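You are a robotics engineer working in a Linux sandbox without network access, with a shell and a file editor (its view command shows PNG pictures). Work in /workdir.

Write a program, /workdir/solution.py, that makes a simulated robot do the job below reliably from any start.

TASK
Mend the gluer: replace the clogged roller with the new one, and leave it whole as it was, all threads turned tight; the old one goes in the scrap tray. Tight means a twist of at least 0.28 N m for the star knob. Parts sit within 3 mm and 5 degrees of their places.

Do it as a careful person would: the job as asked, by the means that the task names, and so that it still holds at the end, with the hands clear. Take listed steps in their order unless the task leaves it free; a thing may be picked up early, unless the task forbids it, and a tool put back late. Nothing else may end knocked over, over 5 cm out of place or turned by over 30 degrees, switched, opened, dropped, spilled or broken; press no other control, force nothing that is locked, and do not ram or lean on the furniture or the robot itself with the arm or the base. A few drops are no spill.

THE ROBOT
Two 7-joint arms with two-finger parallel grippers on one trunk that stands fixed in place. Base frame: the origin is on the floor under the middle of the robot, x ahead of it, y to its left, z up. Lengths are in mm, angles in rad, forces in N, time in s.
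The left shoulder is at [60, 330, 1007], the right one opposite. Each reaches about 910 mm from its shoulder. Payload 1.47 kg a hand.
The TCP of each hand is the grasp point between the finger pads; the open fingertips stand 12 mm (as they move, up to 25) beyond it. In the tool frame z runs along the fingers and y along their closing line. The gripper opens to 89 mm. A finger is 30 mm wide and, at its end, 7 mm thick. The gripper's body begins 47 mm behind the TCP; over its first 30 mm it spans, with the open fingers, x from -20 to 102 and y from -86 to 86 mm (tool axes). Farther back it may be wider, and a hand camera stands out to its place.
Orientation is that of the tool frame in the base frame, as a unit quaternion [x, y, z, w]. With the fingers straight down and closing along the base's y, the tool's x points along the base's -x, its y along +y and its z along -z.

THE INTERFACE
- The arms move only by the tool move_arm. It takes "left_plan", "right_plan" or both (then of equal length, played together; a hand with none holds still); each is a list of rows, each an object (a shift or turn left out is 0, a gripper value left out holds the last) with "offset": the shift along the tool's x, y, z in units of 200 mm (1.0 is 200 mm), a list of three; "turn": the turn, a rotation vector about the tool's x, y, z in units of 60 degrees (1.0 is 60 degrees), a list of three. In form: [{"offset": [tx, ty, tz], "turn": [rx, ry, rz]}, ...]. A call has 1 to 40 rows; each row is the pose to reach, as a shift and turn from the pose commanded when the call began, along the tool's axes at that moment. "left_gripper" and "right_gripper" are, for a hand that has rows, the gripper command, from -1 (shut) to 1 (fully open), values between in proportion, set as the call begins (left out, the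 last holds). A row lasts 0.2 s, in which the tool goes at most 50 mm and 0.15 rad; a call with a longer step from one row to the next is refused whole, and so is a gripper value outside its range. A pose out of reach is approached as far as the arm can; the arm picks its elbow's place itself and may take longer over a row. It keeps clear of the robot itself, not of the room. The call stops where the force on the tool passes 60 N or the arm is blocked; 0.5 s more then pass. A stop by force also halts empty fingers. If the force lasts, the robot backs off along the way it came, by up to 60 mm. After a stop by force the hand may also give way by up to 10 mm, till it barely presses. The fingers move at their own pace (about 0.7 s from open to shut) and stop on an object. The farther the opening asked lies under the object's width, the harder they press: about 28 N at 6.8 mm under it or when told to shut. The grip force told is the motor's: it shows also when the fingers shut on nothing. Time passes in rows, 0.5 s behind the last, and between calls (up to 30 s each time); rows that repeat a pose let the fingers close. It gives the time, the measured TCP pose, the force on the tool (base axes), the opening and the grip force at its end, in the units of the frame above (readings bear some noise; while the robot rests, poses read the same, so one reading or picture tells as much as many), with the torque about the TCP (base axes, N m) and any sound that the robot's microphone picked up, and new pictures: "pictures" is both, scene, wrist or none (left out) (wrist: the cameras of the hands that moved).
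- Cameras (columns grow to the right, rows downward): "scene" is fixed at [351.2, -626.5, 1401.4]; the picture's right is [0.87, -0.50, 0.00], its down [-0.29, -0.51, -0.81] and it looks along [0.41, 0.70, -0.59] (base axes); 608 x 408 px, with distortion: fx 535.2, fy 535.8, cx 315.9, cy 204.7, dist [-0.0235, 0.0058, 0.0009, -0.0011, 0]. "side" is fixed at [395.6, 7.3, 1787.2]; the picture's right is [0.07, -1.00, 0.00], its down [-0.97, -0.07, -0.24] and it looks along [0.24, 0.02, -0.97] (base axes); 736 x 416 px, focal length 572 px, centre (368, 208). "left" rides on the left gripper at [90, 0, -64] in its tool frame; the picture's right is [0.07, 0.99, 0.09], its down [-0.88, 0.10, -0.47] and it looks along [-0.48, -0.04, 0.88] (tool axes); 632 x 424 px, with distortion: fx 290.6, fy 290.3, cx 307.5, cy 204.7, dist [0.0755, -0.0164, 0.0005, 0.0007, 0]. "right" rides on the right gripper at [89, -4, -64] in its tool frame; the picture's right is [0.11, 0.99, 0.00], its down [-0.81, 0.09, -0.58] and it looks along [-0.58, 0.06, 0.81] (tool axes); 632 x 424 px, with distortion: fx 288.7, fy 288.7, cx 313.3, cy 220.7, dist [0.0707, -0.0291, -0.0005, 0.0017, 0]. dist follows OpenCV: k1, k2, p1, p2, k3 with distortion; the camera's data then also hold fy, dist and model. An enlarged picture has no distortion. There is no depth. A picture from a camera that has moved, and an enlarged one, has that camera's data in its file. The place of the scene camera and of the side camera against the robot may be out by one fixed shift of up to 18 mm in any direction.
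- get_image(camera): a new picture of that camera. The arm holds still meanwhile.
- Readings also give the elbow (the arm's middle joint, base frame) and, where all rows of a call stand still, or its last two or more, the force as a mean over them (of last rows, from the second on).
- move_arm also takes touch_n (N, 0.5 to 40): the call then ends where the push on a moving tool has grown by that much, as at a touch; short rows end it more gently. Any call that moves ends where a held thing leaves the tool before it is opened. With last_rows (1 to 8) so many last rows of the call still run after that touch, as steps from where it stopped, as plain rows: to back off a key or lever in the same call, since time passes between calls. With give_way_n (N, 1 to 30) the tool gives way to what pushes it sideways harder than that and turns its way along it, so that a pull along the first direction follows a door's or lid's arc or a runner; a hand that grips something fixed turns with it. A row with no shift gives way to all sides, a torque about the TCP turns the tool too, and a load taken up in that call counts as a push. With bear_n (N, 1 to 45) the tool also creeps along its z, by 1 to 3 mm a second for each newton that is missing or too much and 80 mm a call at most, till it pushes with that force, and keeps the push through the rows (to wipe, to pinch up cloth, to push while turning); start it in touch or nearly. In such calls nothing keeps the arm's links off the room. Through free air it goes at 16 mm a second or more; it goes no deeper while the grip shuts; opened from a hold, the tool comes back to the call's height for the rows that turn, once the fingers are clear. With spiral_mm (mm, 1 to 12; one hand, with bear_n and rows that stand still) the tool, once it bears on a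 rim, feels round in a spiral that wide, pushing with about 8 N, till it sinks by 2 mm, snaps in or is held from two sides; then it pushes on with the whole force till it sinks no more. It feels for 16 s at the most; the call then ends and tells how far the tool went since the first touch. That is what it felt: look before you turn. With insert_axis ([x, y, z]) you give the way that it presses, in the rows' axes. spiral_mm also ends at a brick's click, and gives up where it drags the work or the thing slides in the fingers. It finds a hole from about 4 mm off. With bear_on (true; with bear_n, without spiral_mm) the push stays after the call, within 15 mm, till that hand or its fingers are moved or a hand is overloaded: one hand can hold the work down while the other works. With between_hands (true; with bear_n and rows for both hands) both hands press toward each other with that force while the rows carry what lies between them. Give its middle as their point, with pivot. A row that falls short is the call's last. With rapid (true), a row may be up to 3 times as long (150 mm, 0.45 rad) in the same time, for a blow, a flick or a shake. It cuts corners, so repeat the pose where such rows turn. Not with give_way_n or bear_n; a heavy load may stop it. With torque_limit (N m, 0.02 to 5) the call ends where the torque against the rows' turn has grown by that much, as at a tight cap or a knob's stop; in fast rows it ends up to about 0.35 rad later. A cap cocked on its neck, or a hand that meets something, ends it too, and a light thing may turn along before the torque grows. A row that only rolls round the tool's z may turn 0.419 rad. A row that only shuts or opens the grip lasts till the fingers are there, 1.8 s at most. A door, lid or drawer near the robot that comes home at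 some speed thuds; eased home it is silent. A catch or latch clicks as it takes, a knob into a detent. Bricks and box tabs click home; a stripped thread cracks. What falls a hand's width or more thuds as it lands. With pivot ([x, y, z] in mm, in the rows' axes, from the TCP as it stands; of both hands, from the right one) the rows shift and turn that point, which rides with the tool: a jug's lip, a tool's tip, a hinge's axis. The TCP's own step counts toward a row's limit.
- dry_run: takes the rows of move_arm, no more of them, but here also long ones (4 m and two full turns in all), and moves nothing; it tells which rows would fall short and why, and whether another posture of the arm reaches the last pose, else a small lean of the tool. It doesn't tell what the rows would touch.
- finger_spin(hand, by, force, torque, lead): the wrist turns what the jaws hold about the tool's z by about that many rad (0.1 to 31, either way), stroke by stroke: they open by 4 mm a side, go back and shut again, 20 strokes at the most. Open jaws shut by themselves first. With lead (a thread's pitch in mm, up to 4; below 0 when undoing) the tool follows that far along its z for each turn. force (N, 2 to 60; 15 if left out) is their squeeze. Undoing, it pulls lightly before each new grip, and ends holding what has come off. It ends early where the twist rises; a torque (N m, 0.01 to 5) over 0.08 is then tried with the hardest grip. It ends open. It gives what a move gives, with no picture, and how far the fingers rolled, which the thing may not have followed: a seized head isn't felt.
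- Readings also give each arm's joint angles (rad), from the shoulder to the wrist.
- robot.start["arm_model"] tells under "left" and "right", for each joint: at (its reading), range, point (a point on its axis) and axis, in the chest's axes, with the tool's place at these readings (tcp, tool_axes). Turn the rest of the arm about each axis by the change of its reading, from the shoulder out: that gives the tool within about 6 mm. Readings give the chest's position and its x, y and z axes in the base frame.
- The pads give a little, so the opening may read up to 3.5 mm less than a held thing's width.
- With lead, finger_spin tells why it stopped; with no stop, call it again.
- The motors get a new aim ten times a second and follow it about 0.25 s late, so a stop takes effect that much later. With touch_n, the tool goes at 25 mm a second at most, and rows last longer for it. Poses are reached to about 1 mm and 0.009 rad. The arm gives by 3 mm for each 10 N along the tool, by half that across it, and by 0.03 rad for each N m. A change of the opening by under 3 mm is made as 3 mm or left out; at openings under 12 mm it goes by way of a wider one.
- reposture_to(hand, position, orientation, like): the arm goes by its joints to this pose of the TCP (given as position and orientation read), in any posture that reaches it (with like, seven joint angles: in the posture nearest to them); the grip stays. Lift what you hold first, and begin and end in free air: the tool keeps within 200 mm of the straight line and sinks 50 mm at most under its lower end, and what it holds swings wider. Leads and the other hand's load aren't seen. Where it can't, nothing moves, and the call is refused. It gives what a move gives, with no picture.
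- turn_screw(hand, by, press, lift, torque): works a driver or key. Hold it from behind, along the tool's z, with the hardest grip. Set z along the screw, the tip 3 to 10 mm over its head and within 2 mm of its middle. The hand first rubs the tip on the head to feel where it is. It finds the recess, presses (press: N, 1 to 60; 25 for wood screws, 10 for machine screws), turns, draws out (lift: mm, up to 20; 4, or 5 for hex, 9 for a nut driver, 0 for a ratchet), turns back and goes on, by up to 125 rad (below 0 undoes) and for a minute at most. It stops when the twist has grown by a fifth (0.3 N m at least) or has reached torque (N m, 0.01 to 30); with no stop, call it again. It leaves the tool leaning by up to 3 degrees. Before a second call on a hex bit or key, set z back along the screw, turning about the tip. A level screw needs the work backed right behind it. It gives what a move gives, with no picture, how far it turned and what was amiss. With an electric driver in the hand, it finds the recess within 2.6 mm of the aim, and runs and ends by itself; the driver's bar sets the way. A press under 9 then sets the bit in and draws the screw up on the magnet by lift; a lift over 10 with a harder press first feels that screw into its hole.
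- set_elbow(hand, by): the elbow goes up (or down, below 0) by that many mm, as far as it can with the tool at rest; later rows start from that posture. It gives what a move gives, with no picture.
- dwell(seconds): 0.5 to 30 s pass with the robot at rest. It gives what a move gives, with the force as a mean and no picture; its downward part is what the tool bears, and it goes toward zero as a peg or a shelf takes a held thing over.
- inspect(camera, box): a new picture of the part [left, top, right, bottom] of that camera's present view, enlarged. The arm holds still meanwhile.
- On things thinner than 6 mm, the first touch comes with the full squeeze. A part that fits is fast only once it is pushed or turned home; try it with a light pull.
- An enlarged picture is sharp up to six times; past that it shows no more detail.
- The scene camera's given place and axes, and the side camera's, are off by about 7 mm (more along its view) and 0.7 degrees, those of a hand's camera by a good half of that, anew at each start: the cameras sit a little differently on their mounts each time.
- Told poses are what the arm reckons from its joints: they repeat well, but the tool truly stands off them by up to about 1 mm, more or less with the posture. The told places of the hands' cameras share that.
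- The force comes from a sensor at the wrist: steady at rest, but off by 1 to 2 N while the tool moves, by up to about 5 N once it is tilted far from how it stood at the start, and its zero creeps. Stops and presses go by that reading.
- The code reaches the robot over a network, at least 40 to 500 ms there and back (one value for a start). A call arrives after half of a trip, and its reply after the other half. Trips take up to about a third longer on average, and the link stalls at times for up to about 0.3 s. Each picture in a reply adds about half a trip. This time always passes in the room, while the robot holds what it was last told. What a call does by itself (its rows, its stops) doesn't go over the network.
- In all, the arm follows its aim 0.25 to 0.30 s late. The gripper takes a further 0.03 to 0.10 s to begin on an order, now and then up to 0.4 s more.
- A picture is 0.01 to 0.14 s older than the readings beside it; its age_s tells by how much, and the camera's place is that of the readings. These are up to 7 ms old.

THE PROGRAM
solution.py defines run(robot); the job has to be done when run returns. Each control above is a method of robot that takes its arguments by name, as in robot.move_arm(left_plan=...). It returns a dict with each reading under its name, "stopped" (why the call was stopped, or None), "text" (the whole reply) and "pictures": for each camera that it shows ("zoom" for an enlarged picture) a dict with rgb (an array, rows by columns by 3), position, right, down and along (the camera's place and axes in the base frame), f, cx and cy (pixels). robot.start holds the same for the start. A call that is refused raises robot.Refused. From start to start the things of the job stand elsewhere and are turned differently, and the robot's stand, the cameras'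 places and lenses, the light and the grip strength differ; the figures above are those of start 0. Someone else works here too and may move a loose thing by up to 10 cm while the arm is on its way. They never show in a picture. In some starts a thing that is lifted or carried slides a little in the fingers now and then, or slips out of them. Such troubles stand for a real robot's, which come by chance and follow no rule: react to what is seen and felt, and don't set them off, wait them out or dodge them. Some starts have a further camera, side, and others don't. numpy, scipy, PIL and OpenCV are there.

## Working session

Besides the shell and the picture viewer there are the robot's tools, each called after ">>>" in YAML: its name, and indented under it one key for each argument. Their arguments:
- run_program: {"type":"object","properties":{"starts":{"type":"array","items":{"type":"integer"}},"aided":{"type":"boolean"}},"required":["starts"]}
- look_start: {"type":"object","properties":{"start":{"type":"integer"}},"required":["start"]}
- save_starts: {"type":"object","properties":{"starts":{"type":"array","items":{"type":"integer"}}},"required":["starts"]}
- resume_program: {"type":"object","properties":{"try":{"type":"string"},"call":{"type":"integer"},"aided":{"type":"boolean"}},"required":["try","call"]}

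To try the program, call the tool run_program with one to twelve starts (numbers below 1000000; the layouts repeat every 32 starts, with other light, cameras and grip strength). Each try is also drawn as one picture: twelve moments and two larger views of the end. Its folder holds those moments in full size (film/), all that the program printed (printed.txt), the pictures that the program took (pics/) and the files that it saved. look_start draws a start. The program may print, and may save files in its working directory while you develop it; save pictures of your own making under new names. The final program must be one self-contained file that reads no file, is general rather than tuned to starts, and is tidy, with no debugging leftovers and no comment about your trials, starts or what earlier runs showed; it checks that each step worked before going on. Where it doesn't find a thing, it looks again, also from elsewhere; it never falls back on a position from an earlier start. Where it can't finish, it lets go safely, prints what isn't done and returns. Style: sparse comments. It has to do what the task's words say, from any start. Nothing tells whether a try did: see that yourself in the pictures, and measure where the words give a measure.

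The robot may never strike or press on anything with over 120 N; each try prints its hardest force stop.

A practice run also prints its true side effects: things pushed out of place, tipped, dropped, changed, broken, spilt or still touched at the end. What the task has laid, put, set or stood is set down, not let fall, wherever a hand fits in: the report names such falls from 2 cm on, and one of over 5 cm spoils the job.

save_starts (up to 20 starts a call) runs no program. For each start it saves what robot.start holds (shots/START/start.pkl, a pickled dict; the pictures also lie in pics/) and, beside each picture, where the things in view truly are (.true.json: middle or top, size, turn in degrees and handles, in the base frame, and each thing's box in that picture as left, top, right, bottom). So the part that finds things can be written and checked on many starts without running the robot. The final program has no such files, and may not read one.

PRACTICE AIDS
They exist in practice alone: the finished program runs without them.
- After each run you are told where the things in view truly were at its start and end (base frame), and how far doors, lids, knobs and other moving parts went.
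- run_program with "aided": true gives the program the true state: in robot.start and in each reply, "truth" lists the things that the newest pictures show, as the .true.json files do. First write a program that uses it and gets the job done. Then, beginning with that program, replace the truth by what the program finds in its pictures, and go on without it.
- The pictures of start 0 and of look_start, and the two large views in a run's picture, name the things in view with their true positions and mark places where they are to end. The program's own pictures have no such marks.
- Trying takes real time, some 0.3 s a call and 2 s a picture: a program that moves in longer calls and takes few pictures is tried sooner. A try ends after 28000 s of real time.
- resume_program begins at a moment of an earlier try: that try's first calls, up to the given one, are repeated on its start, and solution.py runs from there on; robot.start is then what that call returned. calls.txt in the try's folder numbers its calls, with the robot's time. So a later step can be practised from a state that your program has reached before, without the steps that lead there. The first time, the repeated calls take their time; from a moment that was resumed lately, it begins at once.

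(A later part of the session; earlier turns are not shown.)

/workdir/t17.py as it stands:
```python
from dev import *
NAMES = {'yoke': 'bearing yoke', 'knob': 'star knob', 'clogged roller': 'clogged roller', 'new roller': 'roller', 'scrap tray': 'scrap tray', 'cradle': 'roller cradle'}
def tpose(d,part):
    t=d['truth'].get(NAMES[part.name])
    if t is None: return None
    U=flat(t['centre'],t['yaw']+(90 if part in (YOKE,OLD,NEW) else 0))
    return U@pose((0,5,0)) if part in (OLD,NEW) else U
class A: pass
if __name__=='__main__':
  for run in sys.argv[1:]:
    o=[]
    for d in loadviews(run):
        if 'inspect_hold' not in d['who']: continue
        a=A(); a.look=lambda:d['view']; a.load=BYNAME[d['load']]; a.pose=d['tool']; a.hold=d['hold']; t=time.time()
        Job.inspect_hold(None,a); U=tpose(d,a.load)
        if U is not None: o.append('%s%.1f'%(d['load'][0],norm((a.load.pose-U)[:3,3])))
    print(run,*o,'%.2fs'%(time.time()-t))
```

```bash
cd /workdir && cat src/a_geom.py src/b_shape.py src/c_models.py
```

```text
"""Replace the gluer's clogged roller: knob off, yoke off, swap rollers, yoke on, knob tight."""
import copy
import math

import cv2
import numpy as np
from scipy.spatial.transform import Rotation

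# Lengths are in mm and angles in degrees. Poses are 4 x 4 matrices.
EX, EY, EZ = np.eye(3)


class Trouble(Exception):
    pass


class Slipped(Trouble):
    def __init__(self, arm, part):
        super().__init__(f"the {part.name} slipped out of the fingers")
        self.arm = arm


def vec(*values):
    return np.array(values, float)


def norm(v):
    return float(np.linalg.norm(v))


def unit(v):
    v = np.asarray(v, float)
    return v / np.maximum(np.linalg.norm(v, axis=-1, keepdims=True), 1e-9)


def wrap(angle, period=360.0):
    return (angle + period / 2) % period - period / 2


def turn(rotvec):
    return Rotation.from_rotvec(np.asarray(rotvec, float), degrees=True).as_matrix()


def rotvec(R):
    return Rotation.from_matrix(R).as_rotvec(degrees=True)


def pose(p=(0, 0, 0), R=None):
    T = np.eye(4)
    T[:3, 3] = p
    if R is not None:
        T[:3, :3] = R
    return T


def flat(p, yaw):
    return pose(p, turn(yaw * EZ))


def nudge(x):
    return pose(x[:3], turn(x[3:6]))


def tilt(axis, angle):
    return pose(R=turn(angle * axis))


def shifted(T, by):
    return pose(by) @ T


def inv(T):
    return pose(-T[:3, :3].T @ T[:3, 3], T[:3, :3].T)


def apply(T, points):
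    return np.asarray(points, float) @ T[:3, :3].T + T[:3, 3]


def heading(v):
    return math.degrees(math.atan2(v[1], v[0]))


def ray(yaw):
    return vec(math.cos(math.radians(yaw)), math.sin(math.radians(yaw)), 0)


def between(a, b):
    return math.degrees(math.acos(np.clip(unit(a) @ unit(b), -1, 1)))


def rectangle(x0, x1, y0, y1):
    return [(x0, y0), (x1, y0), (x1, y1), (x0, y1)]


def circle(r, n=16, centre=(0, 0)):
    a = np.arange(n) * 2 * math.pi / n
    return np.c_[np.cos(a), np.sin(a)] * r + centre


# ---------------------------------------------------------------- shapes

RED, GREEN, BLUE, ANY, DARK = range(5)
ALONG_Y = pose(R=turn(-90 * EX))


class Shape:
    """Convex solids, which hide things, and samples of rounded edges, which are fitted."""

    def __init__(self):
        self.solids = []
        self.edges = np.zeros((0, 14))

    def solid(self, polygon, z0, z1, frame=None):
        a = np.asarray(polygon, float)
        side = unit(np.roll(a, -1, 0) - a)
        n = np.r_[np.c_[side[:, 1], -side[:, 0], 0 * side[:, 0]], [EZ, -EZ]]
        d = np.r_[(n[:-2, :2] * a).sum(1), z1, -z0]
        if frame is not None:
            n = n @ frame[:3, :3].T
            d = d + n @ frame[:3, 3]
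        self.solids.append((n, d))
        return self

    def edge(self, a, b, n1, n2, radius, colour, frame, margin=0.0, gap=2.5):
        length = norm(b - a) - 2 * margin
        if length <= 0:
            return
        frame = np.eye(4) if frame is None else frame
        t = unit(b - a)
        count = max(1, round(length / gap))
        s = margin + (np.arange(count) + 0.5) * length / count
        core = apply(frame, a + s[:, None] * t - radius * (n1 + n2) / (1 + n1 @ n2))
        rest = np.r_[(np.array([t, n1, n2]) @ frame[:3, :3].T).ravel(), radius, colour]
        self.edges = np.r_[self.edges, np.c_[core, np.tile(rest, (count, 1))]]

    def outline(self, polygon, z0, z1, colour, fillet=0.0, corner=0.0, frame=None, faces=(-1, 1), uprights=True):
        a = np.c_[np.asarray(polygon, float), np.zeros(len(polygon))]
        b = np.roll(a, -1, 0)
        out = np.cross(unit(b - a), EZ)
        for i in range(len(a)):
            for s in faces:
                z = EZ * (z1 if s > 0 else z0)
                self.edge(a[i] + z, b[i] + z, out[i], s * EZ, fillet, colour, frame, corner)
            if uprights and np.cross(out[i - 1], out[i])[2] > 0:
                self.edge(a[i] + z0 * EZ, a[i] + z1 * EZ, out[i - 1], out[i], corner, colour, frame, fillet + 0.5)
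        return self

    def block(self, x0, x1, y0, y1, z0, z1, colour=None, **options):
        polygon = rectangle(x0, x1, y0, y1)
        if colour is not None:
            self.outline(polygon, z0, z1, colour, **options)
        return self.solid(polygon, z0, z1)

    def rod(self, r, z0, z1, colour=None, frame=None, fillet=0.0, faces=(-1, 1)):
        if colour is not None:
            self.outline(circle(r, max(16, int(2.5 * r))), z0, z1, colour, fillet, 0, frame, faces, False)
            self.outline(rectangle(-r, r, -r, r), z0, z1, colour, fillet, r, frame, ())
        return self.solid(circle(r), z0, z1, frame)

    def grown(self, by):
        shape = Shape()
        shape.solids = [(n, limit + by) for n, limit in self.solids]
        return shape

    def filling(self, gap=6):
        steps = np.arange(-17, 18) * gap
        points = np.stack(np.meshgrid(steps, steps, steps), -1).reshape(-1, 3)
        return points[np.any([(points @ n.T <= limit).all(1) for n, limit in self.solids], axis=0)]

    def exit(self, T, points, way, margin):
        """The share of the way from each point after which the shape, grown by the margin, is left for good."""
        p, d = apply(inv(T), points), way @ T[:3, :3]
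        last = np.zeros(p.shape[:-1])
        for n, limit in self.solids:
            room, rate = limit + margin - p @ n.T, d @ n.T
            t = room / np.where(abs(rate) < 1e-9, 1e-9, rate)
            enter = np.where(rate < -1e-9, t, 0).max(-1)
            leave = np.where(rate >= -1e-9, t, 1).min(-1)
            last = np.maximum(last, leave * (leave > enter))
        return last

    def hides(self, T, points, eye):
        return self.exit(T, points, eye - points, -0.6) > 0


def fingertip(width):
    """How far the fingertips stand beyond the TCP at this opening."""
    return math.sqrt(55 ** 2 - (width / 2 - 8.9) ** 2) - 30


def fingers(width):
    tip, shape = fingertip(width), Shape()
    for s in (-1, 1):
        for half, thick, z1 in ((17.5, 10, tip + 3), (17.5, 16, tip - 10), (19, 45, tip - 34)):
            y = sorted((s * (width / 2 - 2), s * (width / 2 + thick)))
            shape.block(-half, half, *y, -60, z1)
    return shape


BODY = np.array([(x, y, -43) for x in (-23, 23) for y in (-80, -55, -28, 0, 28, 55, 80)]
                + [(x, y, -43) for x in (50, 78, 106) for y in (-27, 0, 27)]
                + [(x, y, z) for x, y in circle(48, 8) for z in (-85, -130, -190)])


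def hand(width):
    """Points on the fingers and round the gripper's body."""
    return np.r_[[(x, s * (width / 2 + y), fingertip(width) - z) for x in (-15, -5, 5, 15) for s in (-1, 1)
                  for y, z in ((0, 0), (4, 0), (7, 0), (13, 13), (25, 36), (40, 45))], BODY]
# ---------------------------------------------------------------- the gluer's parts

# The gluer's frame has its origin in the middle of the yoke, x toward the knob and y away from the motor.
BENCH = -82
STUD = vec(42, 0, 0)
KNOB_SEAT = pose(STUD + 22 * EZ)
ROLLER_SEAT = pose((-21, 0, -16))
PITCH, HUB = 1.25, 22
YOKE_PLAN = [(-59, -62), (59, -62), (59, 62), (-59, 62), (-59, 48), (25, 48), (25, -48), (-59, -48)]


def yoke_shape():
    shape = Shape().outline(YOKE_PLAN, -8, 8, RED, 1, 4)
    return shape.block(25, 58, -61, 61, -8, 8).block(-58, 58, 48, 62, -8, 8).block(-58, 58, -62, -48, -8, 8)


def knob_shape():
    star = circle(1, 48) * (19.65 + 2.3 * np.cos(np.arange(48) * math.pi / 4))[:, None]
    shape = Shape().outline(star, -0.5, 13.7, DARK, 2).rod(17, 0, 13.5).rod(11, -14, 0, DARK, faces=(-1,))
    for yaw in (0, 60, 120):
        shape.solid([(21.5, 0), (17, 5), (-17, 5), (-21.5, 0), (-17, -5), (17, -5)], 0, 13.5, flat((0, 0, 0), yaw))
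    return shape


def roller_shape(colour):
    """The axis runs along y, with the gear at -y."""
    shape = Shape().rod(21.2, -40, 40, colour, ALONG_Y, 1.5).rod(18.2, -74, -66, ANY, ALONG_Y)
    for r, y0, y1, faces in ((9.5, 40, 46, (1,)), (9.5, -46, -40, (-1,)), (6, 46, 66, (1,)), (6, -66, -46, ())):
        shape.rod(r, y0, y1, ANY, ALONG_Y, faces=faces)
    return shape


def frame_shape():
    """Base plate, side plates, glue pan, post, stud, pins, motor and the bench itself."""
    shape = Shape().block(-82, 73, -164, 99, BENCH, -71, GREEN, fillet=1, corner=6)
    shape.block(-61, 19, 48, 60, -71, -8).block(-61, 19, -60, -48, -71, -8).block(-60, 19, -48, 48, -71, -36)
    shape.block(25, 58, -19, 19, -71, -8).block(38, 46, -4, 4, -8, 18)
    shape.block(-50, -44, 52, 58, -8, 4).block(-50, -44, -58, -52, -8, 4)
    return shape.block(-52, 42, -160, -94, -71, -22).block(-140, 500, -800, 800, BENCH - 99, BENCH)


def tray_shape():
    shape = Shape().outline(rectangle(-100, 100, -65, 65), -17.5, 17.5, RED, 1, 8)
    shape.block(-95, 95, 60, 64, -17, 17).block(-95, 95, -64, -60, -17, 17)
    shape.block(96, 99, -60, 60, -17, 17).block(-99, -96, -60, 60, -17, 17)
    return shape.block(-97, 97, -62, 62, -18, -14)


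def cradle_shape():
    shape = Shape().block(-80, 80, -30, 30, -4, 4, ANY)
    for x in (-59, 49):
        shape.block(x - 5, x + 5, -22, -11, 4, 32, ANY).block(x - 5, x + 5, 11, 22, 4, 32, ANY)
        shape.block(x - 5, x + 5, -12, 12, 4, 22)
    return shape


def redness(r, g, b):
    return (r - g - np.maximum(g - b, 0)) / (r + g) / 0.2


def blueness(r, g, b):
    return (b - np.maximum(r, g)) / (b + np.maximum(r, g)) / 0.15 - 0.6


def brownness(r, g, b):
    return np.minimum(r - b, 3 * (g - b)) / (r + b) / 0.1 - np.clip(redness(r, g, b) - 0.5, 0, 9) * 2


def darkness(r, g, b):
    colour = np.std([r, g, b], axis=0) / np.mean([r, g, b], axis=0)
    return np.maximum((0.75 - g) / 0.4, (b - r) / (b + r) / 0.12) - np.clip(colour - 0.25, 0, 9) * 8


class Part:
    """A loose thing: its shape, its plan view and colour, and where it was last seen.

    `rest` is the height of its middle over the bench and `width` its width where it is gripped.
    """

    def __init__(self, name, shape, plan, period, tone, rest, width=0.0):
        self.name, self.shape, self.plan, self.period = name, shape, np.asarray(plan, float), period
        self.tone, self.rest, self.width = tone, rest, width
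        self.envelope, self.body = shape.grown(6), shape.filling()
        self.pose = None


FRAME = frame_shape()
YOKE = Part("yoke", yoke_shape(), YOKE_PLAN, 360, redness, 8, 34)
KNOB = Part("knob", knob_shape(), circle(21), 60, darkness, 14, 39)
OLD = Part("clogged roller", roller_shape(ANY), rectangle(-21, 21, -40, 40), 180, brownness, 21, 41.2)
NEW = Part("new roller", roller_shape(BLUE), rectangle(-21, 21, -40, 40), 180, blueness, 21, 41)
TRAY = Part("scrap tray", tray_shape(), rectangle(-100, 100, -65, 65), 180, redness, 17.5)
CRADLE = Part("cradle", cradle_shape(), rectangle(-80, 80, -30, 30), 180, brownness, 4)
ROLLERS, STANDS = (OLD, NEW), (TRAY, CRADLE)
PARTS = YOKE, KNOB, *ROLLERS, *STANDS


def neighbours(part, gluer):
    """The shapes and poses of all other things whose places are known."""
    return [(FRAME, gluer)] + [(p.shape, p.pose) for p in PARTS if p is not part and p.pose is not None]
```

```bash
cd /workdir && cat src/d_view.py src/f_arm.py; cat inj.py; cat build.sh
```

```text
# ---------------------------------------------------------------- pictures and model fitting

def chroma(rgb):
    return np.log(rgb[..., [0, 2]] / rgb[..., 1:2])


class View:
    """A picture with its camera.

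    `fix` corrects the camera's given place, `masks` hide parts of the picture, `ground` is the bench's chroma.
    """

    def __init__(self, picture, fix=None, masks=(), ground=None):
        self.rgb = np.asarray(picture["rgb"], np.float32)
        self.given = pose(picture["position"], np.c_[picture["right"], picture["down"], picture["along"]])
        self.fix = np.eye(4) if fix is None else fix
        self.focal = vec(picture["f"], picture.get("fy", picture["f"]))
        self.centre = vec(picture["cx"], picture["cy"])
        self.dist = np.asarray(picture.get("dist", np.zeros(5)), float)
        self.masks, self.ground, self.tones = list(masks), ground, {}
        self.size = vec(*self.rgb.shape[1::-1])

    @property
    def camera(self):
        return self.given @ self.fix

    def project(self, points, camera=None):
        c = apply(inv(self.camera if camera is None else camera), points)
        z = np.maximum(c[..., 2], 1e-3)
        x, y = c[..., 0] / z, c[..., 1] / z
        k1, k2, p1, p2, k3 = self.dist
        r = np.minimum(x * x + y * y, 2.5)
        g = 1 + r * (k1 + r * (k2 + r * k3))
        xy = np.stack([x * g + 2 * p1 * x * y + p2 * (r + 2 * x * x), y * g + p1 * (r + 2 * y * y) + 2 * p2 * x * y], -1)
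        return xy * self.focal + self.centre

    def scale(self, points):
        """Pixels per mm at these points."""
        return self.focal[0] / np.linalg.norm(points - self.camera[:3, 3], axis=-1)

    def inside(self, uv, margin=0):
        return ((uv >= margin) & (uv <= self.size - 1 - margin)).all(-1)

    def sees(self, points, parts=(), margin=2):
        seen = self.inside(self.project(points), margin)
        for shape, T in [*self.masks, *parts]:
            if seen.any():
                seen[seen] = ~shape.hides(T, points[seen], self.camera[:3, 3])
        return seen

    def sample(self, uv, image=None):
        image = self.rgb if image is None else image
        grid = np.clip(uv, -9, 9999).astype(np.float32).reshape(len(uv), -1, 2)
        out = cv2.remap(image, grid, None, cv2.INTER_LINEAR, borderMode=cv2.BORDER_REPLICATE)
        return out.reshape(uv.shape[:-1] + image.shape[2:])

    def tones_of(self, part):
        """How far each pixel has the part's colour, from 0 to 1."""
        if part not in self.tones:
            rgb = cv2.GaussianBlur(self.rgb, (0, 0), 1) + 4
            light = np.median(rgb[rgb[..., 1] >= np.median(rgb[..., 1])], axis=0)
            if self.ground is not None:
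                light[[0, 2]] = light[1] * np.exp(self.ground)
            self.tones[part] = np.clip(part.tone(*np.moveaxis(rgb / light, -1, 0)), 0, 1).astype(np.float32)
        return self.tones[part]

    def tone(self, part, points):
        return self.sample(self.project(points), self.tones_of(part))


def contour(view, shape, T, parts):
    """The visible silhouette of a shape: points in its own frame, pixels, outward normals, colours."""
    core, along, n1, n2 = (shape.edges[:, i:i + 3] for i in (0, 3, 6, 9))
    sight = core - apply(inv(T), view.camera[:3, 3])
    out = unit(np.cross(along, sight))
    out *= np.sign((out * (n1 + n2)).sum(1))[:, None]
    points = core + out * shape.edges[:, 12:13]
    keep = (sight * n1).sum(1) * (sight * n2).sum(1) < 0
    keep[keep] = view.sees(apply(T, points[keep] + 0.3 * out[keep]), parts, 4)
    points, along, out = points[keep], along[keep], out[keep]
    uv = view.project(apply(T, points))
    normal = unit(view.project(apply(T, points + 0.1 * along)) - uv)[:, ::-1] * (1, -1)
    normal *= np.sign((normal * (view.project(apply(T, points + 0.1 * out)) - uv)).sum(1))[:, None]
    colours = shape.edges[keep, 13].astype(int)
    for other, U in parts:
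        if other is TRAY.shape and shape is YOKE.shape:
            colours[other.hides(U, apply(T, points + sight[keep]), view.camera[:3, 3])] = ANY
    return points, uv, normal, colours


CONTRAST = np.array([[1, -1, 0], [-1, 1, 0], [-1, 0, 1], [0, 0, 0], [0, 0, 0]], float)


def find_edges(view, uv, normal, colours, reach):
    """Along each normal, the offset of the best edge within reach, and its strength."""
    steps = np.arange(-reach - 2, reach + 2.1, 0.5)
    across = normal[:, ::-1] * (1, -1)
    line = uv[:, None] + steps[None, :, None] * normal[:, None]
    profile = sum(view.sample(line + k * across[:, None]) for k in (-1.2, 0, 1.2)) / 3
    drop = profile[:, :-4] + profile[:, 1:-3] - profile[:, 3:-1] - profile[:, 4:]
    strength = np.where((colours >= ANY)[:, None], np.linalg.norm(drop, axis=2) * 0.5,
                        (drop * CONTRAST[colours][:, None]).sum(2)) / 2
    if DARK in colours:
        strength *= np.clip(2 * view.sample(line[:, :-4] - normal[:, None], view.tones_of(KNOB)), 0, 1)
    steps = steps[2:-2]
    left, mid, right = strength[:, :-2], strength[:, 1:-1], strength[:, 2:]
    merit = np.where((mid >= left) & (mid > right) & (mid > 0), np.sqrt(abs(mid)), 0)
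    merit = merit * np.exp(-0.5 * (steps[1:-1] / reach) ** 2)
    i, k = np.arange(len(uv)), merit.argmax(1)
    a, b, c = left[i, k], mid[i, k], right[i, k]
    offset = steps[1:-1][k] + 0.25 * (a - c) / np.minimum(a - 2 * b + c, -1e-6)
    found = merit[i, k] > 0
    return np.where(found, offset, 0), np.where(found, b, 0)


def fit(views, place, spread, reaches=(14, 9, 6, 4, 3, 2.5, 2.5), others=(), calibrate=False, start=None):
    """Fits the parts `place(x)` to the edges in the views; `spread` is how far each x is expected from 0.

    Returns x and the share of the silhouette that was found. With `calibrate` the camera's fix is fitted too.
    """
    n = len(spread)
    spread = np.r_[spread, 0.3, [5, 5, 5, 0.6, 0.6, 0.6] if calibrate else []]
    x = np.zeros(len(spread))
    if start is not None:
        x[:n] = start
    fix, share = views[0].fix, 0.0

    def errors(x):
        poses = [T for _, T in place(x[:n])]
        lens = fix @ nudge(x[n + 1:]) if calibrate else None
        return np.concatenate([
            ((v.project(apply(poses[i], p), v.given @ lens if calibrate else None) - goal) * normal).sum(1) + x[n]
            for v, i, p, goal, normal, _ in matches])

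    for reach in reaches:
        parts, matches = place(x[:n]), []
        for view in views:
            for i, (shape, T) in enumerate(parts):
                points, uv, normal, colours = contour(view, shape, T, [*parts, *others])
                if len(points):
                    offset, strength = find_edges(view, uv, normal, colours, reach)
                    matches.append((view, i, points, uv + offset[:, None] * normal, normal, strength))
        if sum(len(m[2]) for m in matches) < 12:
            return x[:n], 0.0
        strength = np.concatenate([m[5] for m in matches])
        slack = np.concatenate([np.maximum(1, 0.5 * v.scale(apply(parts[i][1], p))) for v, i, p, *_ in matches])
        trust = np.clip((strength - 3) / 12, 0, 1)
        e = errors(x) / slack
        J = np.array([(errors(x + 0.01 * d) / slack - e) / 0.01 for d in np.eye(len(x))]).T
        step = np.zeros(len(x))
        for scale in (0.6, 0.4, 0.25, 0.2, 0.2):
            scale *= reach
            w = trust / (1 + ((e + J @ step) / scale) ** 2) ** 2 / (scale + 0.5) ** 2
            step = -np.linalg.solve(J.T @ (J * w[:, None]) + np.diag(spread ** -2.0), J.T @ (w * e) + x / spread ** 2)
        x = x + step
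        share = np.sum((abs(e + J @ step) < 1.0) & (strength > 6)) / max(len(e), 30)
        if calibrate:
            for view in views:
                view.fix = fix @ nudge(x[n + 1:])
    return x[:n], share


# ---------------------------------------------------------------- the arms

DOWN = pose(R=np.diag([-1.0, 1.0, -1.0]))
WIDEST = 88.8


class Arm:
    """One arm. `aim` follows the commanded pose, from which the robot counts its rows."""

    def __init__(self, robot, side):
        self.robot, self.side = robot, side
        self.sign = 1 if side == "left" else -1
        self.shoulder = vec(*robot.start["chest position"]) + (60, 330 * self.sign, 0)
        self.fix = np.eye(4)
        self.gluer = self.bench = self.bench_colour = self.load = self.hold = self.span = self.origin = None
        self.read(robot.start)
        self.aim = self.pose

    def read(self, reply):
        own = {key[len(self.side) + 1:]: value for key, value in reply.items() if key.startswith(self.side + "_")}
        self.pose = pose(own["position"], Rotation.from_quat(own["orientation"]).as_matrix())
        self.force = vec(*own.get("mean force", own["ft_force"]))
        self.torque = vec(*own["wrist_torque"])
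        self.width, self.stopped = own["width"], reply.get("stopped")
        return reply

    def azimuth(self, point):
        return heading(point - self.shoulder)

    def split(self, T):
        """Position, lean and yaw; the yaw is counted within the wrist's own range."""
        lean = unit(np.cross(-EZ, T[:3, 2])) * between(-EZ, T[:3, 2])
        yaw, azimuth = heading(-turn(-lean) @ T[:3, 0]), self.azimuth(T[:3, 3])
        return np.r_[T[:3, 3], lean, azimuth + self.sign * (self.sign * (yaw - azimuth) % 360)]

    def roll(self, T):
        return abs(self.split(T)[6] - self.azimuth(T[:3, 3]))

    def winding(self, T):
        return abs(self.roll(T) - self.roll(self.aim))

    def stretch(self, T):
        """The distance from the shoulder to the wrist with the tool at this pose."""
        d = self.shoulder - T[:3, 3] + 247 * T[:3, 2]
        along = d @ T[:3, 2]
        return math.hypot(norm(d - along * T[:3, 2]) - 76, along)

    def reaches(self, T):
        lean = between(T[:3, 2], -EZ)
        if lean > 63 or not 280 < self.stretch(T) < 630 or self.stretch(self.overhead(T)) > 642:
            return False
        return abs(self.roll(T) - 180) < (158 if lean < 40 else 55)

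    def overhead(self, T):
        """The same pose, raised to where the hand is well above the things on the bench."""
        _, aside, height = apply(inv(self.gluer), T[:3, 3])
        return shifted(T, max(0, np.interp(aside * self.sign, (220, 320), (85, 35)) - height) * EZ)

    def vantage(self, point, roll, distance, lean=0, aside=0):
        """A pose from which the camera looks at a point."""
        azimuth = self.azimuth(point)
        for extra in range(0, 60, 2):
            T = tilt(ray(azimuth + aside - 90), lean) @ tilt(ray(azimuth - 90), extra)
            T = shifted(T @ tilt(EZ, azimuth + self.sign * roll) @ DOWN @ pose(-distance * EZ), point)
            if self.stretch(T) < 620:
                break
        return T

    def play(self, poses, opening=None, **options):
        steps = [inv(self.aim) @ T for T in poses]
        options[self.side + "_plan"] = [
            {"offset": (T[:3, 3] / 200).tolist(), "turn": (rotvec(T[:3, :3]) / 60).tolist()} for T in steps]
        if opening is not None:
            options[self.side + "_gripper"] = float(np.clip(opening / WIDEST * 2 - 1, -1, 1))
        reply = self.read(self.robot.move_arm(**options))
        self.aim = self.pose if self.stopped else poses[-1]
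        if self.load:
            self.load.pose = self.pose @ self.hold
            if self.width < self.span - 9 or self.lost_hold():
                part, self.load, self.aim = self.load, None, self.pose
                raise Slipped(self, part)
        return reply

    def lost_hold(self):
        return "left the tool" in (self.stopped or "")

    def path(self, start, goal, step):
        a, b = self.split(start), self.split(goal)
        count = math.ceil(max(norm((b - a)[:3]) / step, (norm((b - a)[3:6]) + abs((b - a)[6])) / 7, 1))
        return [pose(x[:3], turn(x[3:6]) @ turn(x[6] * EZ)) @ DOWN for x in np.linspace(a, b, count + 1)[1:]]

    def move(self, goal, opening=None, step=40.0, via=()):
        """Moves through free air."""
        stops = [self.aim, *via, goal]
        poses = [T for a, b in zip(stops, stops[1:]) for T in self.path(a, b, min(step, 20) if self.load else step)]
        for i in range(0, len(poses), 24):
            self.play(poses[i:i + 24], opening)
            if self.lost_hold():
                return self.move(goal, opening, step)
            if self.stopped:
                raise Trouble(f"the {self.side} arm was stopped on its way ({self.stopped})")
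        drift = inv(self.aim) @ self.pose
        self.aim = self.aim @ nudge(np.r_[drift[:3, 3], rotvec(drift[:3, :3])] * (0.5 if self.off(goal) < 3 else 1))

    def carry(self, goal):
        """Takes the load to a pose, no higher than the things on the way need it."""
        if self.off(shifted(goal, (self.pose - goal)[2, 3] * EZ)) < 6:
            return self.move(goal)
        bench, way = self.gluer[2, 3] + BENCH, 400 * EZ
        poses = [shifted(T, (bench - T[2, 3]) * EZ) for T in [self.aim, *self.path(self.aim, goal, 18)]]
        points = np.array([apply(T, np.r_[apply(self.hold, self.load.body), hand(self.width)]) for T in poses])
        heights = np.max([bench + 50 - points[..., 2]] + [shape.exit(T, points, way, 14) * way[2] for shape, T
                                                         in neighbours(self.load, self.gluer)], axis=(0, 2))
        heights = [max(heights[max(i - 1, 0):i + 2]) for i in range(len(poses))]
        heights = [self.aim[2, 3] - bench, *heights, goal[2, 3] - bench]
        self.move(goal, via=[shifted(T, min(max(heights[:i + 1]), max(heights[i:])) * EZ)
                             for i, T in enumerate(poses, 1)])

    def travel(self, goal, opening=None):
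        if self.load:
            return self.carry(goal)
        if norm((goal - self.aim)[:2, 3]) > 30 or abs(self.split(goal)[6] - self.split(self.aim)[6]) > 20:
            for stop in (self.overhead(self.aim), self.overhead(goal)):
                if norm(stop - self.aim) > 1:
                    self.move(stop, opening if norm(stop - goal) < 1 else None)
            if self.off(stop) > 8:
                self.move(self.folded())
                self.unfold()
                self.move(stop)
        if self.off(goal) > 1.5 or opening is not None and abs(opening - self.width) > 3:
            self.move(goal, opening)

    def settle(self, goal):
        for _ in range(4):
            self.move(goal)
            if self.off(goal) < 0.6:
                return
        if self.off(goal) > 2.5:
            raise Trouble(f"the {self.side} arm does not reach its pose")

    def off(self, goal):
        error = inv(goal) @ self.pose
        return max(norm(error[:3, 3]), norm(rotvec(error[:3, :3])))

    def lower(self, goal, touch, step=1.5):
        """Goes down to a pose or to the first touch; tells by how much it stays above the pose."""
        poses = self.path(self.aim, goal, step)
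        for i in range(0, len(poses), 40):
            self.play(poses[i:i + 40], touch_n=touch)
            if self.stopped:
                break
        return self.pose[2, 3] - goal[2, 3]

    def rise(self, by, opening=None):
        self.move(shifted(self.aim, by * EZ), opening, step=12)

    def still(self, rows=3, **options):
        return self.play([self.aim] * rows, **options)

    def shut(self):
        self.still(4, opening=0)

    def take(self, part, hold):
        self.load, self.hold, self.span, self.origin = part, hold, self.width, self.pose

    def release(self, opening):
        self.load = None
        self.still(opening=opening)

    def look(self):
        picture = self.still(1, pictures="wrist")["pictures"][self.side]
        load = [(self.load.envelope, self.load.pose)] if self.load else []
        return View(picture, self.fix, [(fingers(self.width), self.pose), *load], self.bench_colour)

    def folded(self, ahead=440, aside=-80):
        return flat(self.shoulder + (ahead, aside * self.sign, 23), 10 * self.sign) @ DOWN

    def unfold(self):
        """Takes the elbow-up posture that leaves all joints room."""
        goal = self.folded()
        self.read(self.robot.reposture_to(
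            hand=self.side, position=goal[:3, 3].tolist(), like=[0.2, 0.1, 0, 1.7, 0, 1.5, -2.7],
            orientation=Rotation.from_matrix(goal[:3, :3]).as_quat().tolist()))
        self.aim = self.pose

    def retire(self):
        point = np.r_[self.shoulder[:2] + (520, 230 * self.sign), self.gluer[2, 3] + 140]
        self.travel(self.vantage(point, self.roll(self.aim), 0))

# ================= fault injection (development only): lets go of the load at a random row of a carry
import random
INJ = dict(rows=None, chance=0.5, left=99)
_play = Arm.play
def play(self, poses, opening=None, **options):
    if not self.load: INJ['rows'] = None
    elif 'carry' in callers() and 'withdraw' not in callers():
        if INJ['rows'] is None:
            key = (self.load.name, S.get('step'))
            INJ['rows'] = random.choice([0, 1, 2, 3, 4, 5, 6, 7, 8, 10, 12, 14]) if random.random() < INJ['chance'] and key not in INJ and self.load.name in INJ.get('only', NAMES) else 1e9
            INJ[key] = 1
        if INJ['rows'] < len(poses):
            k = INJ['rows']; INJ['rows'] = None; part = self.load
            if k: _play(self, poses[:k], opening, **options)
            self.load = None
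            log('      >> INJECT drop', part.name, rel(self, part.pose))
            _play(self, (poses[k:k + 3] + [poses[-1]])[:3], self.width + 8)
            self.load = part
            _play(self, [self.aim] * 4, 0)
            return _play(self, poses[k + 3:] or [poses[-1]])
        INJ['rows'] -= len(poses)
    return _play(self, poses, opening, **options)
Arm.play = play
#!/bin/bash
# build.sh [final]
cd /workdir
python3 - "$1" <<'P'
import glob,sys
s='\n\n'.join(open(f).read().strip('\n')+'\n' for f in sorted(glob.glob('src/*.py')))
if sys.argv[1]!='final': s+=open('dbg.py').read()
open('solution.py','w').write(s); compile(s,'solution.py','exec'); print(len(s.split('\n')),'lines')
P
```

```bash
cd /workdir && cat t23.py; cat t31.py; cat mkset.py; ls runs 2>/dev/null | tail -30; ls -d */ | head -30; cat E
```

```text
from t21 import *
from t15 import mkarm
X=[x for x in samples('023') if x['at'][2]>-100 and x['part'].name[0] in sys.argv[1]]
for x in X:
    part=x['part']; d0=x['wide'][0]; G=d0['G']
    for p in PARTS:
        p.pose=None
        for d in x['wide']:
            t=d['truth'].get(NAMES[p.name])
            if t and (t['tilt']<3 or p in ROLLERS and t['foot_top_z'][1]-t['foot_top_z'][0]<53): p.pose=tpose(d,p)
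    B=Bench(G)
    for d in loadviews('023_start%d'%x['s']):
        if d['n']<36 and 'find' not in d['who']: B.survey(d['view'],d['view'].ground)
    vs=[d['view'] for d in x['near']]; c=vec(*x['t']['centre'])
    T,m=find(vs,part,candidates(vs,part,c,40,(-12,0,12),1),neighbours(part,G)); part.pose=levelled(T) if part in ROLLERS else T
    o=[]
    for side in ('left','right'):
        arm=mkarm(x['s'],side,G,B); t=time.time(); r=best_grasp(arm,part)
        if r is None: o.append('%s none %.1f'%(side,time.time()-t)); continue
        g=inv(part.pose)@r[0]; t1=time.time()-t; arm.load=part; arm.hold=inv(g); g2=Job.grasp_of(None,arm); P=free_place(arm,B,part,g2,G[:3,3])
        o.append('%s L%.0f lean%.0f r%.0f b%d clash%.0f strain%.0f %s t%.1f+%.1f'%(side[0],math.degrees(math.atan2(g2[2,0],-g2[2,2])),between(r[0][:3,2],-EZ),arm.roll(r[0]),r[1],clash(arm,part,[r[0]])[0],strain(arm,r[0]),None if P is None else (inv(G)@P)[:2,3].round(),t1,time.time()-t-t1))
    print(x['s'],part.name[:4],*o)
from t17 import *
from multiprocessing import Pool
cv2.setNumThreads(1)
def mkv(d):
    v=View.__new__(View); v.__dict__.update(d); v.rgb=d['rgb'].astype(np.float32); v.masks=[(fingers(d['masks'][0]),d['masks'][1])]; v.tones={}; return v
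def test(i):
    x=X[i]; part=BYNAME[x['part']]; G=x['G']; views=[mkv(d) for d in x['views']]; c=vec(*x['t']['centre']); t=time.process_time()
    for p in PARTS: p.pose=x['poses'].get(p.name)
    others=neighbours(part,G); y=apply(inv(G),part.pose[:3,3])[1]
    g=[T for T in candidates(views,part,apply(G,(20,y,BENCH)),290,range(10,111,20),30) if -145<(inv(G)@T)[0,3]<200]
    k=[j for j,U in enumerate(g) if norm(U[:3,3]-c)<35]
    if not k: return '%s:%d noseed'%(x['run'],x['n']),0,0,0,0
    T,m=find(views,part,[g[j] for j in k[:1]],others); e=99 if T is None else norm(apply(T,(0,-5*(part in ROLLERS),0))-c); t=time.process_time()-t
    U,f=find(views,part,[U for U in g if norm(U[:3,3]-c)>60][:2],others)
    if U is not None and norm(U[:3,3]-c)<15: f=0
    return '%s:%d tilt %d seed %d m%.2f e%.0f false %.2f'%(x['run'],x['n'],x['t']['tilt'],k[0],m,e,f),m,e<5,f,t
X=[x for x in pickle.load(open('set.pkl','rb')) if x['part'][0] in sys.argv[1]]
with Pool(2) as P: R=P.map(test,range(len(X)),1)
for s,m,ok,f,t in R:
    if not ok or m<.74 or f>m-.1: print(s)
print(len(R),'ok',sum(r[2] for r in R),'merit %.2f false %.2f time %.1f'%tuple(np.mean([r[k] for r in R]) for k in (1,3,4)))
# collects ring views after slips: set.pkl
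from t17 import *
import re
out=[]
for run in sorted(glob.glob('runs/0[2-9][0-9]_*')):
    if run<'runs/024' or not glob.glob(run+'/views.pkl'): continue
    V=None; n=0
    for l in open(run+'/log.txt'):
        m=re.match(r' *(\d+) ',l)
        if m: n=int(m[1])
        m=re.search(r'INJECT drop (.*) \[',l)
        if not m: continue
        V=V or loadviews(run[5:]); part=BYNAME[m[1]]; ds=[]
        for d in V:
            if d['n']>n:
                if not d['who'].startswith('ring'): break
                ds.append(d)
        ds=ds[:4]; t=next((d['truth'].get(NAMES[part.name]) for d in ds if NAMES[part.name] in d['truth']),None)
        if len(ds)==4 and t and t['centre'][2]>700:
            for d in ds: d['view'].rgb=d['view'].rgb.astype(np.uint8)
            out.append(dict(run=run[5:],n=n,part=part.name,t=t,G=ds[0]['G'],poses=ds[0]['poses'],views=[{**d['view'].__dict__,'masks':(d['w'],d['tool'])} for d in ds]))
pickle.dump(out,open('set.pkl','wb')); print(len(out))
026_start4
026_start5
026_start6
026_start7
026_start9
027_start13
027_start14
027_start15
027_start16
027_start17
027_start18
027_start19
027_start20
027_start21
027_start22
027_start23
027_start24
028_start0
029_start18
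029_start2
029_start22
029_start25
029_start26
029_start27
029_start28
029_start29
029_start3
029_start4
029_start5
029_start8
pics/
runs/
shots/
src/
src_022/
start0/
v/
#!/bin/bash
# E run [from] [to]: only the events
./L $1 "${2:-prepare}" "$3" | awk '/^ *[0-9]+ /{n=$1; if (/left the tool|out of reach|blocked|heard/ || (/TOUCH/ && /lower<(pick|inspect)/)) print substr($0,1,150); next} {print n, $0}' | sed -E 's/at \[[^]]*\] //; s/ cpu [0-9]\.[0-9]//; s/ age 0//; s/ >>//; s/clogged roller/old/; s/new roller/new/; s/\(array\(//; s/np.float32//; s/inspect_hold/insp/; s/scrap tray/tray/; s/\[([01]\.[0-9]+), [01]\.[0-9]+, .*/[\1]/; s/([0-9][0-9])\.[0-9]?([], ])/\1\2/g; s/ ,/,/g' | grep -v -E "${X:-turn_knob|pick .* True|follow}" | cut -c1-${W:-170}
```

```bash
cd /workdir && cat dbg.py; cat t17.py | head -40; df -h . | tail -1
```

```text
# ================= debug layer (development only)
import sys, time, pickle, traceback
np.set_printoptions(precision=1, suppress=True, linewidth=220)
LOG = open('log.txt', 'w'); S = dict(n=0, truth={}, job=None, t=0, views=[])
def log(*a): print(*a, file=LOG, flush=True)
def callers():
    f = sys._getframe(2); names = []
    while f and len(names) < 9:
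        n = f.f_code.co_name
        if n not in names and n not in ('<lambda>', 'action', 'persist', 'wrapper', 'run', '_run', '<module>', '<genexpr>', '<listcomp>', 'play', 'still', 'move'): names.append(n)
        if n in ('run', '_run'): break
        f = f.f_back
    return '<'.join(names[:3])
def rel(arm, T):
    if arm.gluer is None: return T[:3, 3]
    return (inv(arm.gluer) @ T)[:3, 3]
_read = Arm.read
def read(self, reply):
    r = _read(self, reply)
    if 'text' in reply and hasattr(self, 'aim'):
        S['n'] += 1; S['t'] = reply['time']
        extra = [l for l in reply['text'].split('\n') if l and not l.startswith(('left_', 'right_', 'chest', 'time', 'left joints', 'right joints'))]
        log('%3d %6.1f %s %-36s' % (S['n'], reply['time'], self.side[0], callers()), rel(self, self.pose), 'r%.0f l%.0f s%.0f q' % (self.roll(self.pose), between(self.pose[:3, 2], -EZ), self.stretch(self.pose)), ' '.join('%.1f' % q for q in reply[self.side + '_joint angles']),
            'w', self.width, 'f', self.force, 'tq %.2f %.2f %.2f' % tuple(self.torque), *[e.replace('the force on the tool changed by as much as','touch').replace(' hand)',')')[:150] for e in extra])
    for t in reply.get('truth', []) or []:
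        if 'centre' in t: S['truth'][t['name']] = (S['n'], t)
    return r
Arm.read = read
NAMES = {'yoke': 'bearing yoke', 'knob': 'star knob', 'clogged roller': 'clogged roller', 'new roller': 'roller', 'scrap tray': 'scrap tray', 'cradle': 'roller cradle'}
def versus(part):
    if part.pose is None: return ''
    own = 'at %s yaw %.1f tilt %.1f' % (part.pose[:3, 3], heading(part.pose[:3, 0]), between(part.pose[:3, 2], EZ))
    if NAMES[part.name] not in S['truth']: return own
    n, t = S['truth'][NAMES[part.name]]
    U = flat(t['centre'], t['yaw'] + (90 if part in (YOKE, OLD, NEW) else 0))
    if part in (OLD, NEW): U = U @ pose((0, 5, 0))
    return own + ' ERR %s %.1f (tilt %s age %d)' % (part.pose[:3, 3] - U[:3, 3], wrap(heading(part.pose[:3, 0]) - heading(U[:3, 0]), 360 if part in (OLD, NEW) else part.period), t['tilt'], S['n'] - n)
def noted(f, skip):
    def g(*a, **k):
        r = f(*a, **k)
        if sys._getframe(1).f_code.co_name not in skip and sys._getframe(2).f_code.co_name not in skip: S.setdefault('shares', []).append(round(float(r[1]), 2))
        return r
    return g
fit, refine, best_fit = noted(fit, ['refine']), noted(refine, ['best_fit']), noted(best_fit, [])
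_bg = best_grasp
def best_grasp(arm, part, *a):  
    t = time.process_time(); r = _bg(arm, part, *a)
    log('      >> grasp', part.name, r and ((inv(part.pose) @ r[0])[:3, 3], 'rel %.0f lean %.0f aside %d clash %.0f strain %.0f' % (between(r[0][:3, 2], -part.pose[:3, 2]), between(r[0][:3, 2], -EZ), r[1], clash(arm, part, [r[0]])[0], strain(arm, r[0]))), 'cpu %.1f' % (time.process_time() - t)); return r
def traced(name, show):
    f = getattr(Job, name)
    def wrapper(self, *a, **k):
        S['job'] = self; n0 = len(S.setdefault('shares', [])); t = time.process_time()
        part = next((x for x in a if isinstance(x, Part)), None) or next((x.load for x in a if isinstance(x, Arm)), None)
        r = f(self, *a, **k)
        log('      >>', name, part.name if part else '', show(self, a, r, part), S['shares'][n0:][-14:], 'cpu %.1f' % (time.process_time() - t))
        return r
    setattr(Job, name, wrapper)
traced('spot', lambda j, a, r, p: '%s %s' % (r, versus(p)))
traced('search', lambda j, a, r, p: '%s G %s' % (versus(p), rel(a[0], p.pose)))
traced('inspect_hold', lambda j, a, r, p: 'hold %s %s' % (a[0].hold[:3, 3], versus(p)))
traced('follow', lambda j, a, r, p: versus(p))
traced('pick', lambda j, a, r, p: r)
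traced('calibrate', lambda j, a, r, p: 'G %s %.1f fix %s %s' % (a[0].gluer[:3, 3], heading(a[0].gluer[:3, 0]), a[0].fix[:3, 3], rotvec(a[0].fix[:3, :3])))
_fp = free_place
def free_place(arm, bench, part, grasp, *a):
    t = time.process_time(); r = _fp(arm, bench, part, grasp, *a)
    log('      >> place', part.name, None if r is None else (rel(arm, r), bench.clearance(apply(r, footprint(part, grasp)))), 'cpu %.1f' % (time.process_time() - t)); return r
traced('turn_knob', lambda j, a, r, p: 'by %.1f knob %s twist %.2f' % (a[0], np.round(rel(j.main, KNOB.pose), 2).tolist(), j.twist()))
_look = Arm.look
def look(self):
    v = _look(self)
    S['views'].append(dict(n=S['n'], who=callers(), side=self.side, given=v.given, fix=v.fix, focal=v.focal, centre=v.centre, dist=v.dist, jpg=cv2.imencode('.png', v.rgb.astype(np.uint8))[1], tool=self.pose, w=self.width, G=self.gluer,
                           load=self.load.name if self.load else None, hold=self.hold, poses={p.name: p.pose for p in PARTS}, truth={k: t for k, (n, t) in S['truth'].items() if n == S['n']}))
    return v
Arm.look = look
import os
STEPS = ['prepare', 'knob_off', 'yoke_off', 'scrap_old_roller', 'fit_new_roller', 'yoke_on', 'knob_on', 'check']
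ALL = PARTS; STATES = {}
def checkpoint(name):
    f = getattr(Job, name)
    def wrapper(self):
        if S.get('resume'):
            if S['resume'][0] != name: return
            n, job, arms, poses = S.pop('resume')[1]; S['n'] = n
            for arm, d in zip(self.arms, arms): arm.__dict__.update(d); arm.bench = job['bench']
            self.__dict__.update(job); self.main = getattr(self, job['main'])
            for p, T in zip(ALL, poses): p.pose = T
        if self.main is not None:
            STATES[name] = (S['t'], copy.deepcopy((S['n'], {**{k: v for k, v in self.__dict__.items() if k not in ('left', 'right', 'arms', 'robot')}, 'main': self.main.side}, [{k: v for k, v in a.__dict__.items() if k not in ('robot', 'bench')} for a in self.arms], [p.pose for p in ALL])))
            STATES[name][1][1]['bench'] = STATES[name][1][1]['bench'].__dict__
            pickle.dump(STATES, open('states.pkl', 'wb'))
        log('=====', name, 'after call', S['n']); S['step'] = name
        return f(self)
    setattr(Job, name, wrapper)
for _n in STEPS: checkpoint(_n)
_run = run
def run(robot):
    t = time.time()
    try:
        if robot.start['time'] > 1:
            st = pickle.load(open('/workdir/runs/' + open('/workdir/resume.txt').read().strip() + '/states.pkl', 'rb'))
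            name = min(st, key=lambda k: abs(st[k][0] - robot.start['time'])); state = st[name][1]
            b = Bench(np.eye(4)); b.__dict__.update(state[1]['bench']); state[1]['bench'] = b
            S['resume'] = (name, state); S['t'] = robot.start['time']
        _run(robot)
    except Exception:
        log(traceback.format_exc()); print(traceback.format_exc()[-700:])
    finally:
        pickle.dump(S['views'], open('views.pkl', 'wb'))
        log('calls', S['n'], 'pictures', len(S['views']), 'sim', S['t'], 'real %.0f' % (time.time() - t))
from dev import *
NAMES = {'yoke': 'bearing yoke', 'knob': 'star knob', 'clogged roller': 'clogged roller', 'new roller': 'roller', 'scrap tray': 'scrap tray', 'cradle': 'roller cradle'}
def tpose(d,part):
    t=d['truth'].get(NAMES[part.name])
    if t is None: return None
    U=flat(t['centre'],t['yaw']+(90 if part in (YOKE,OLD,NEW) else 0))
    return U@pose((0,5,0)) if part in (OLD,NEW) else U
class A: pass
if __name__=='__main__':
  for run in sys.argv[1:]:
    o=[]
    for d in loadviews(run):
        if 'inspect_hold' not in d['who']: continue
        a=A(); a.look=lambda:d['view']; a.load=BYNAME[d['load']]; a.pose=d['tool']; a.hold=d['hold']; t=time.time()
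        Job.inspect_hold(None,a); U=tpose(d,a.load)
        if U is not None: o.append('%s%.1f'%(d['load'][0],norm((a.load.pose-U)[:3,3])))
    print(run,*o,'%.2fs'%(time.time()-t))
/dev/vda        252G  6.8G   75G   9% /
```

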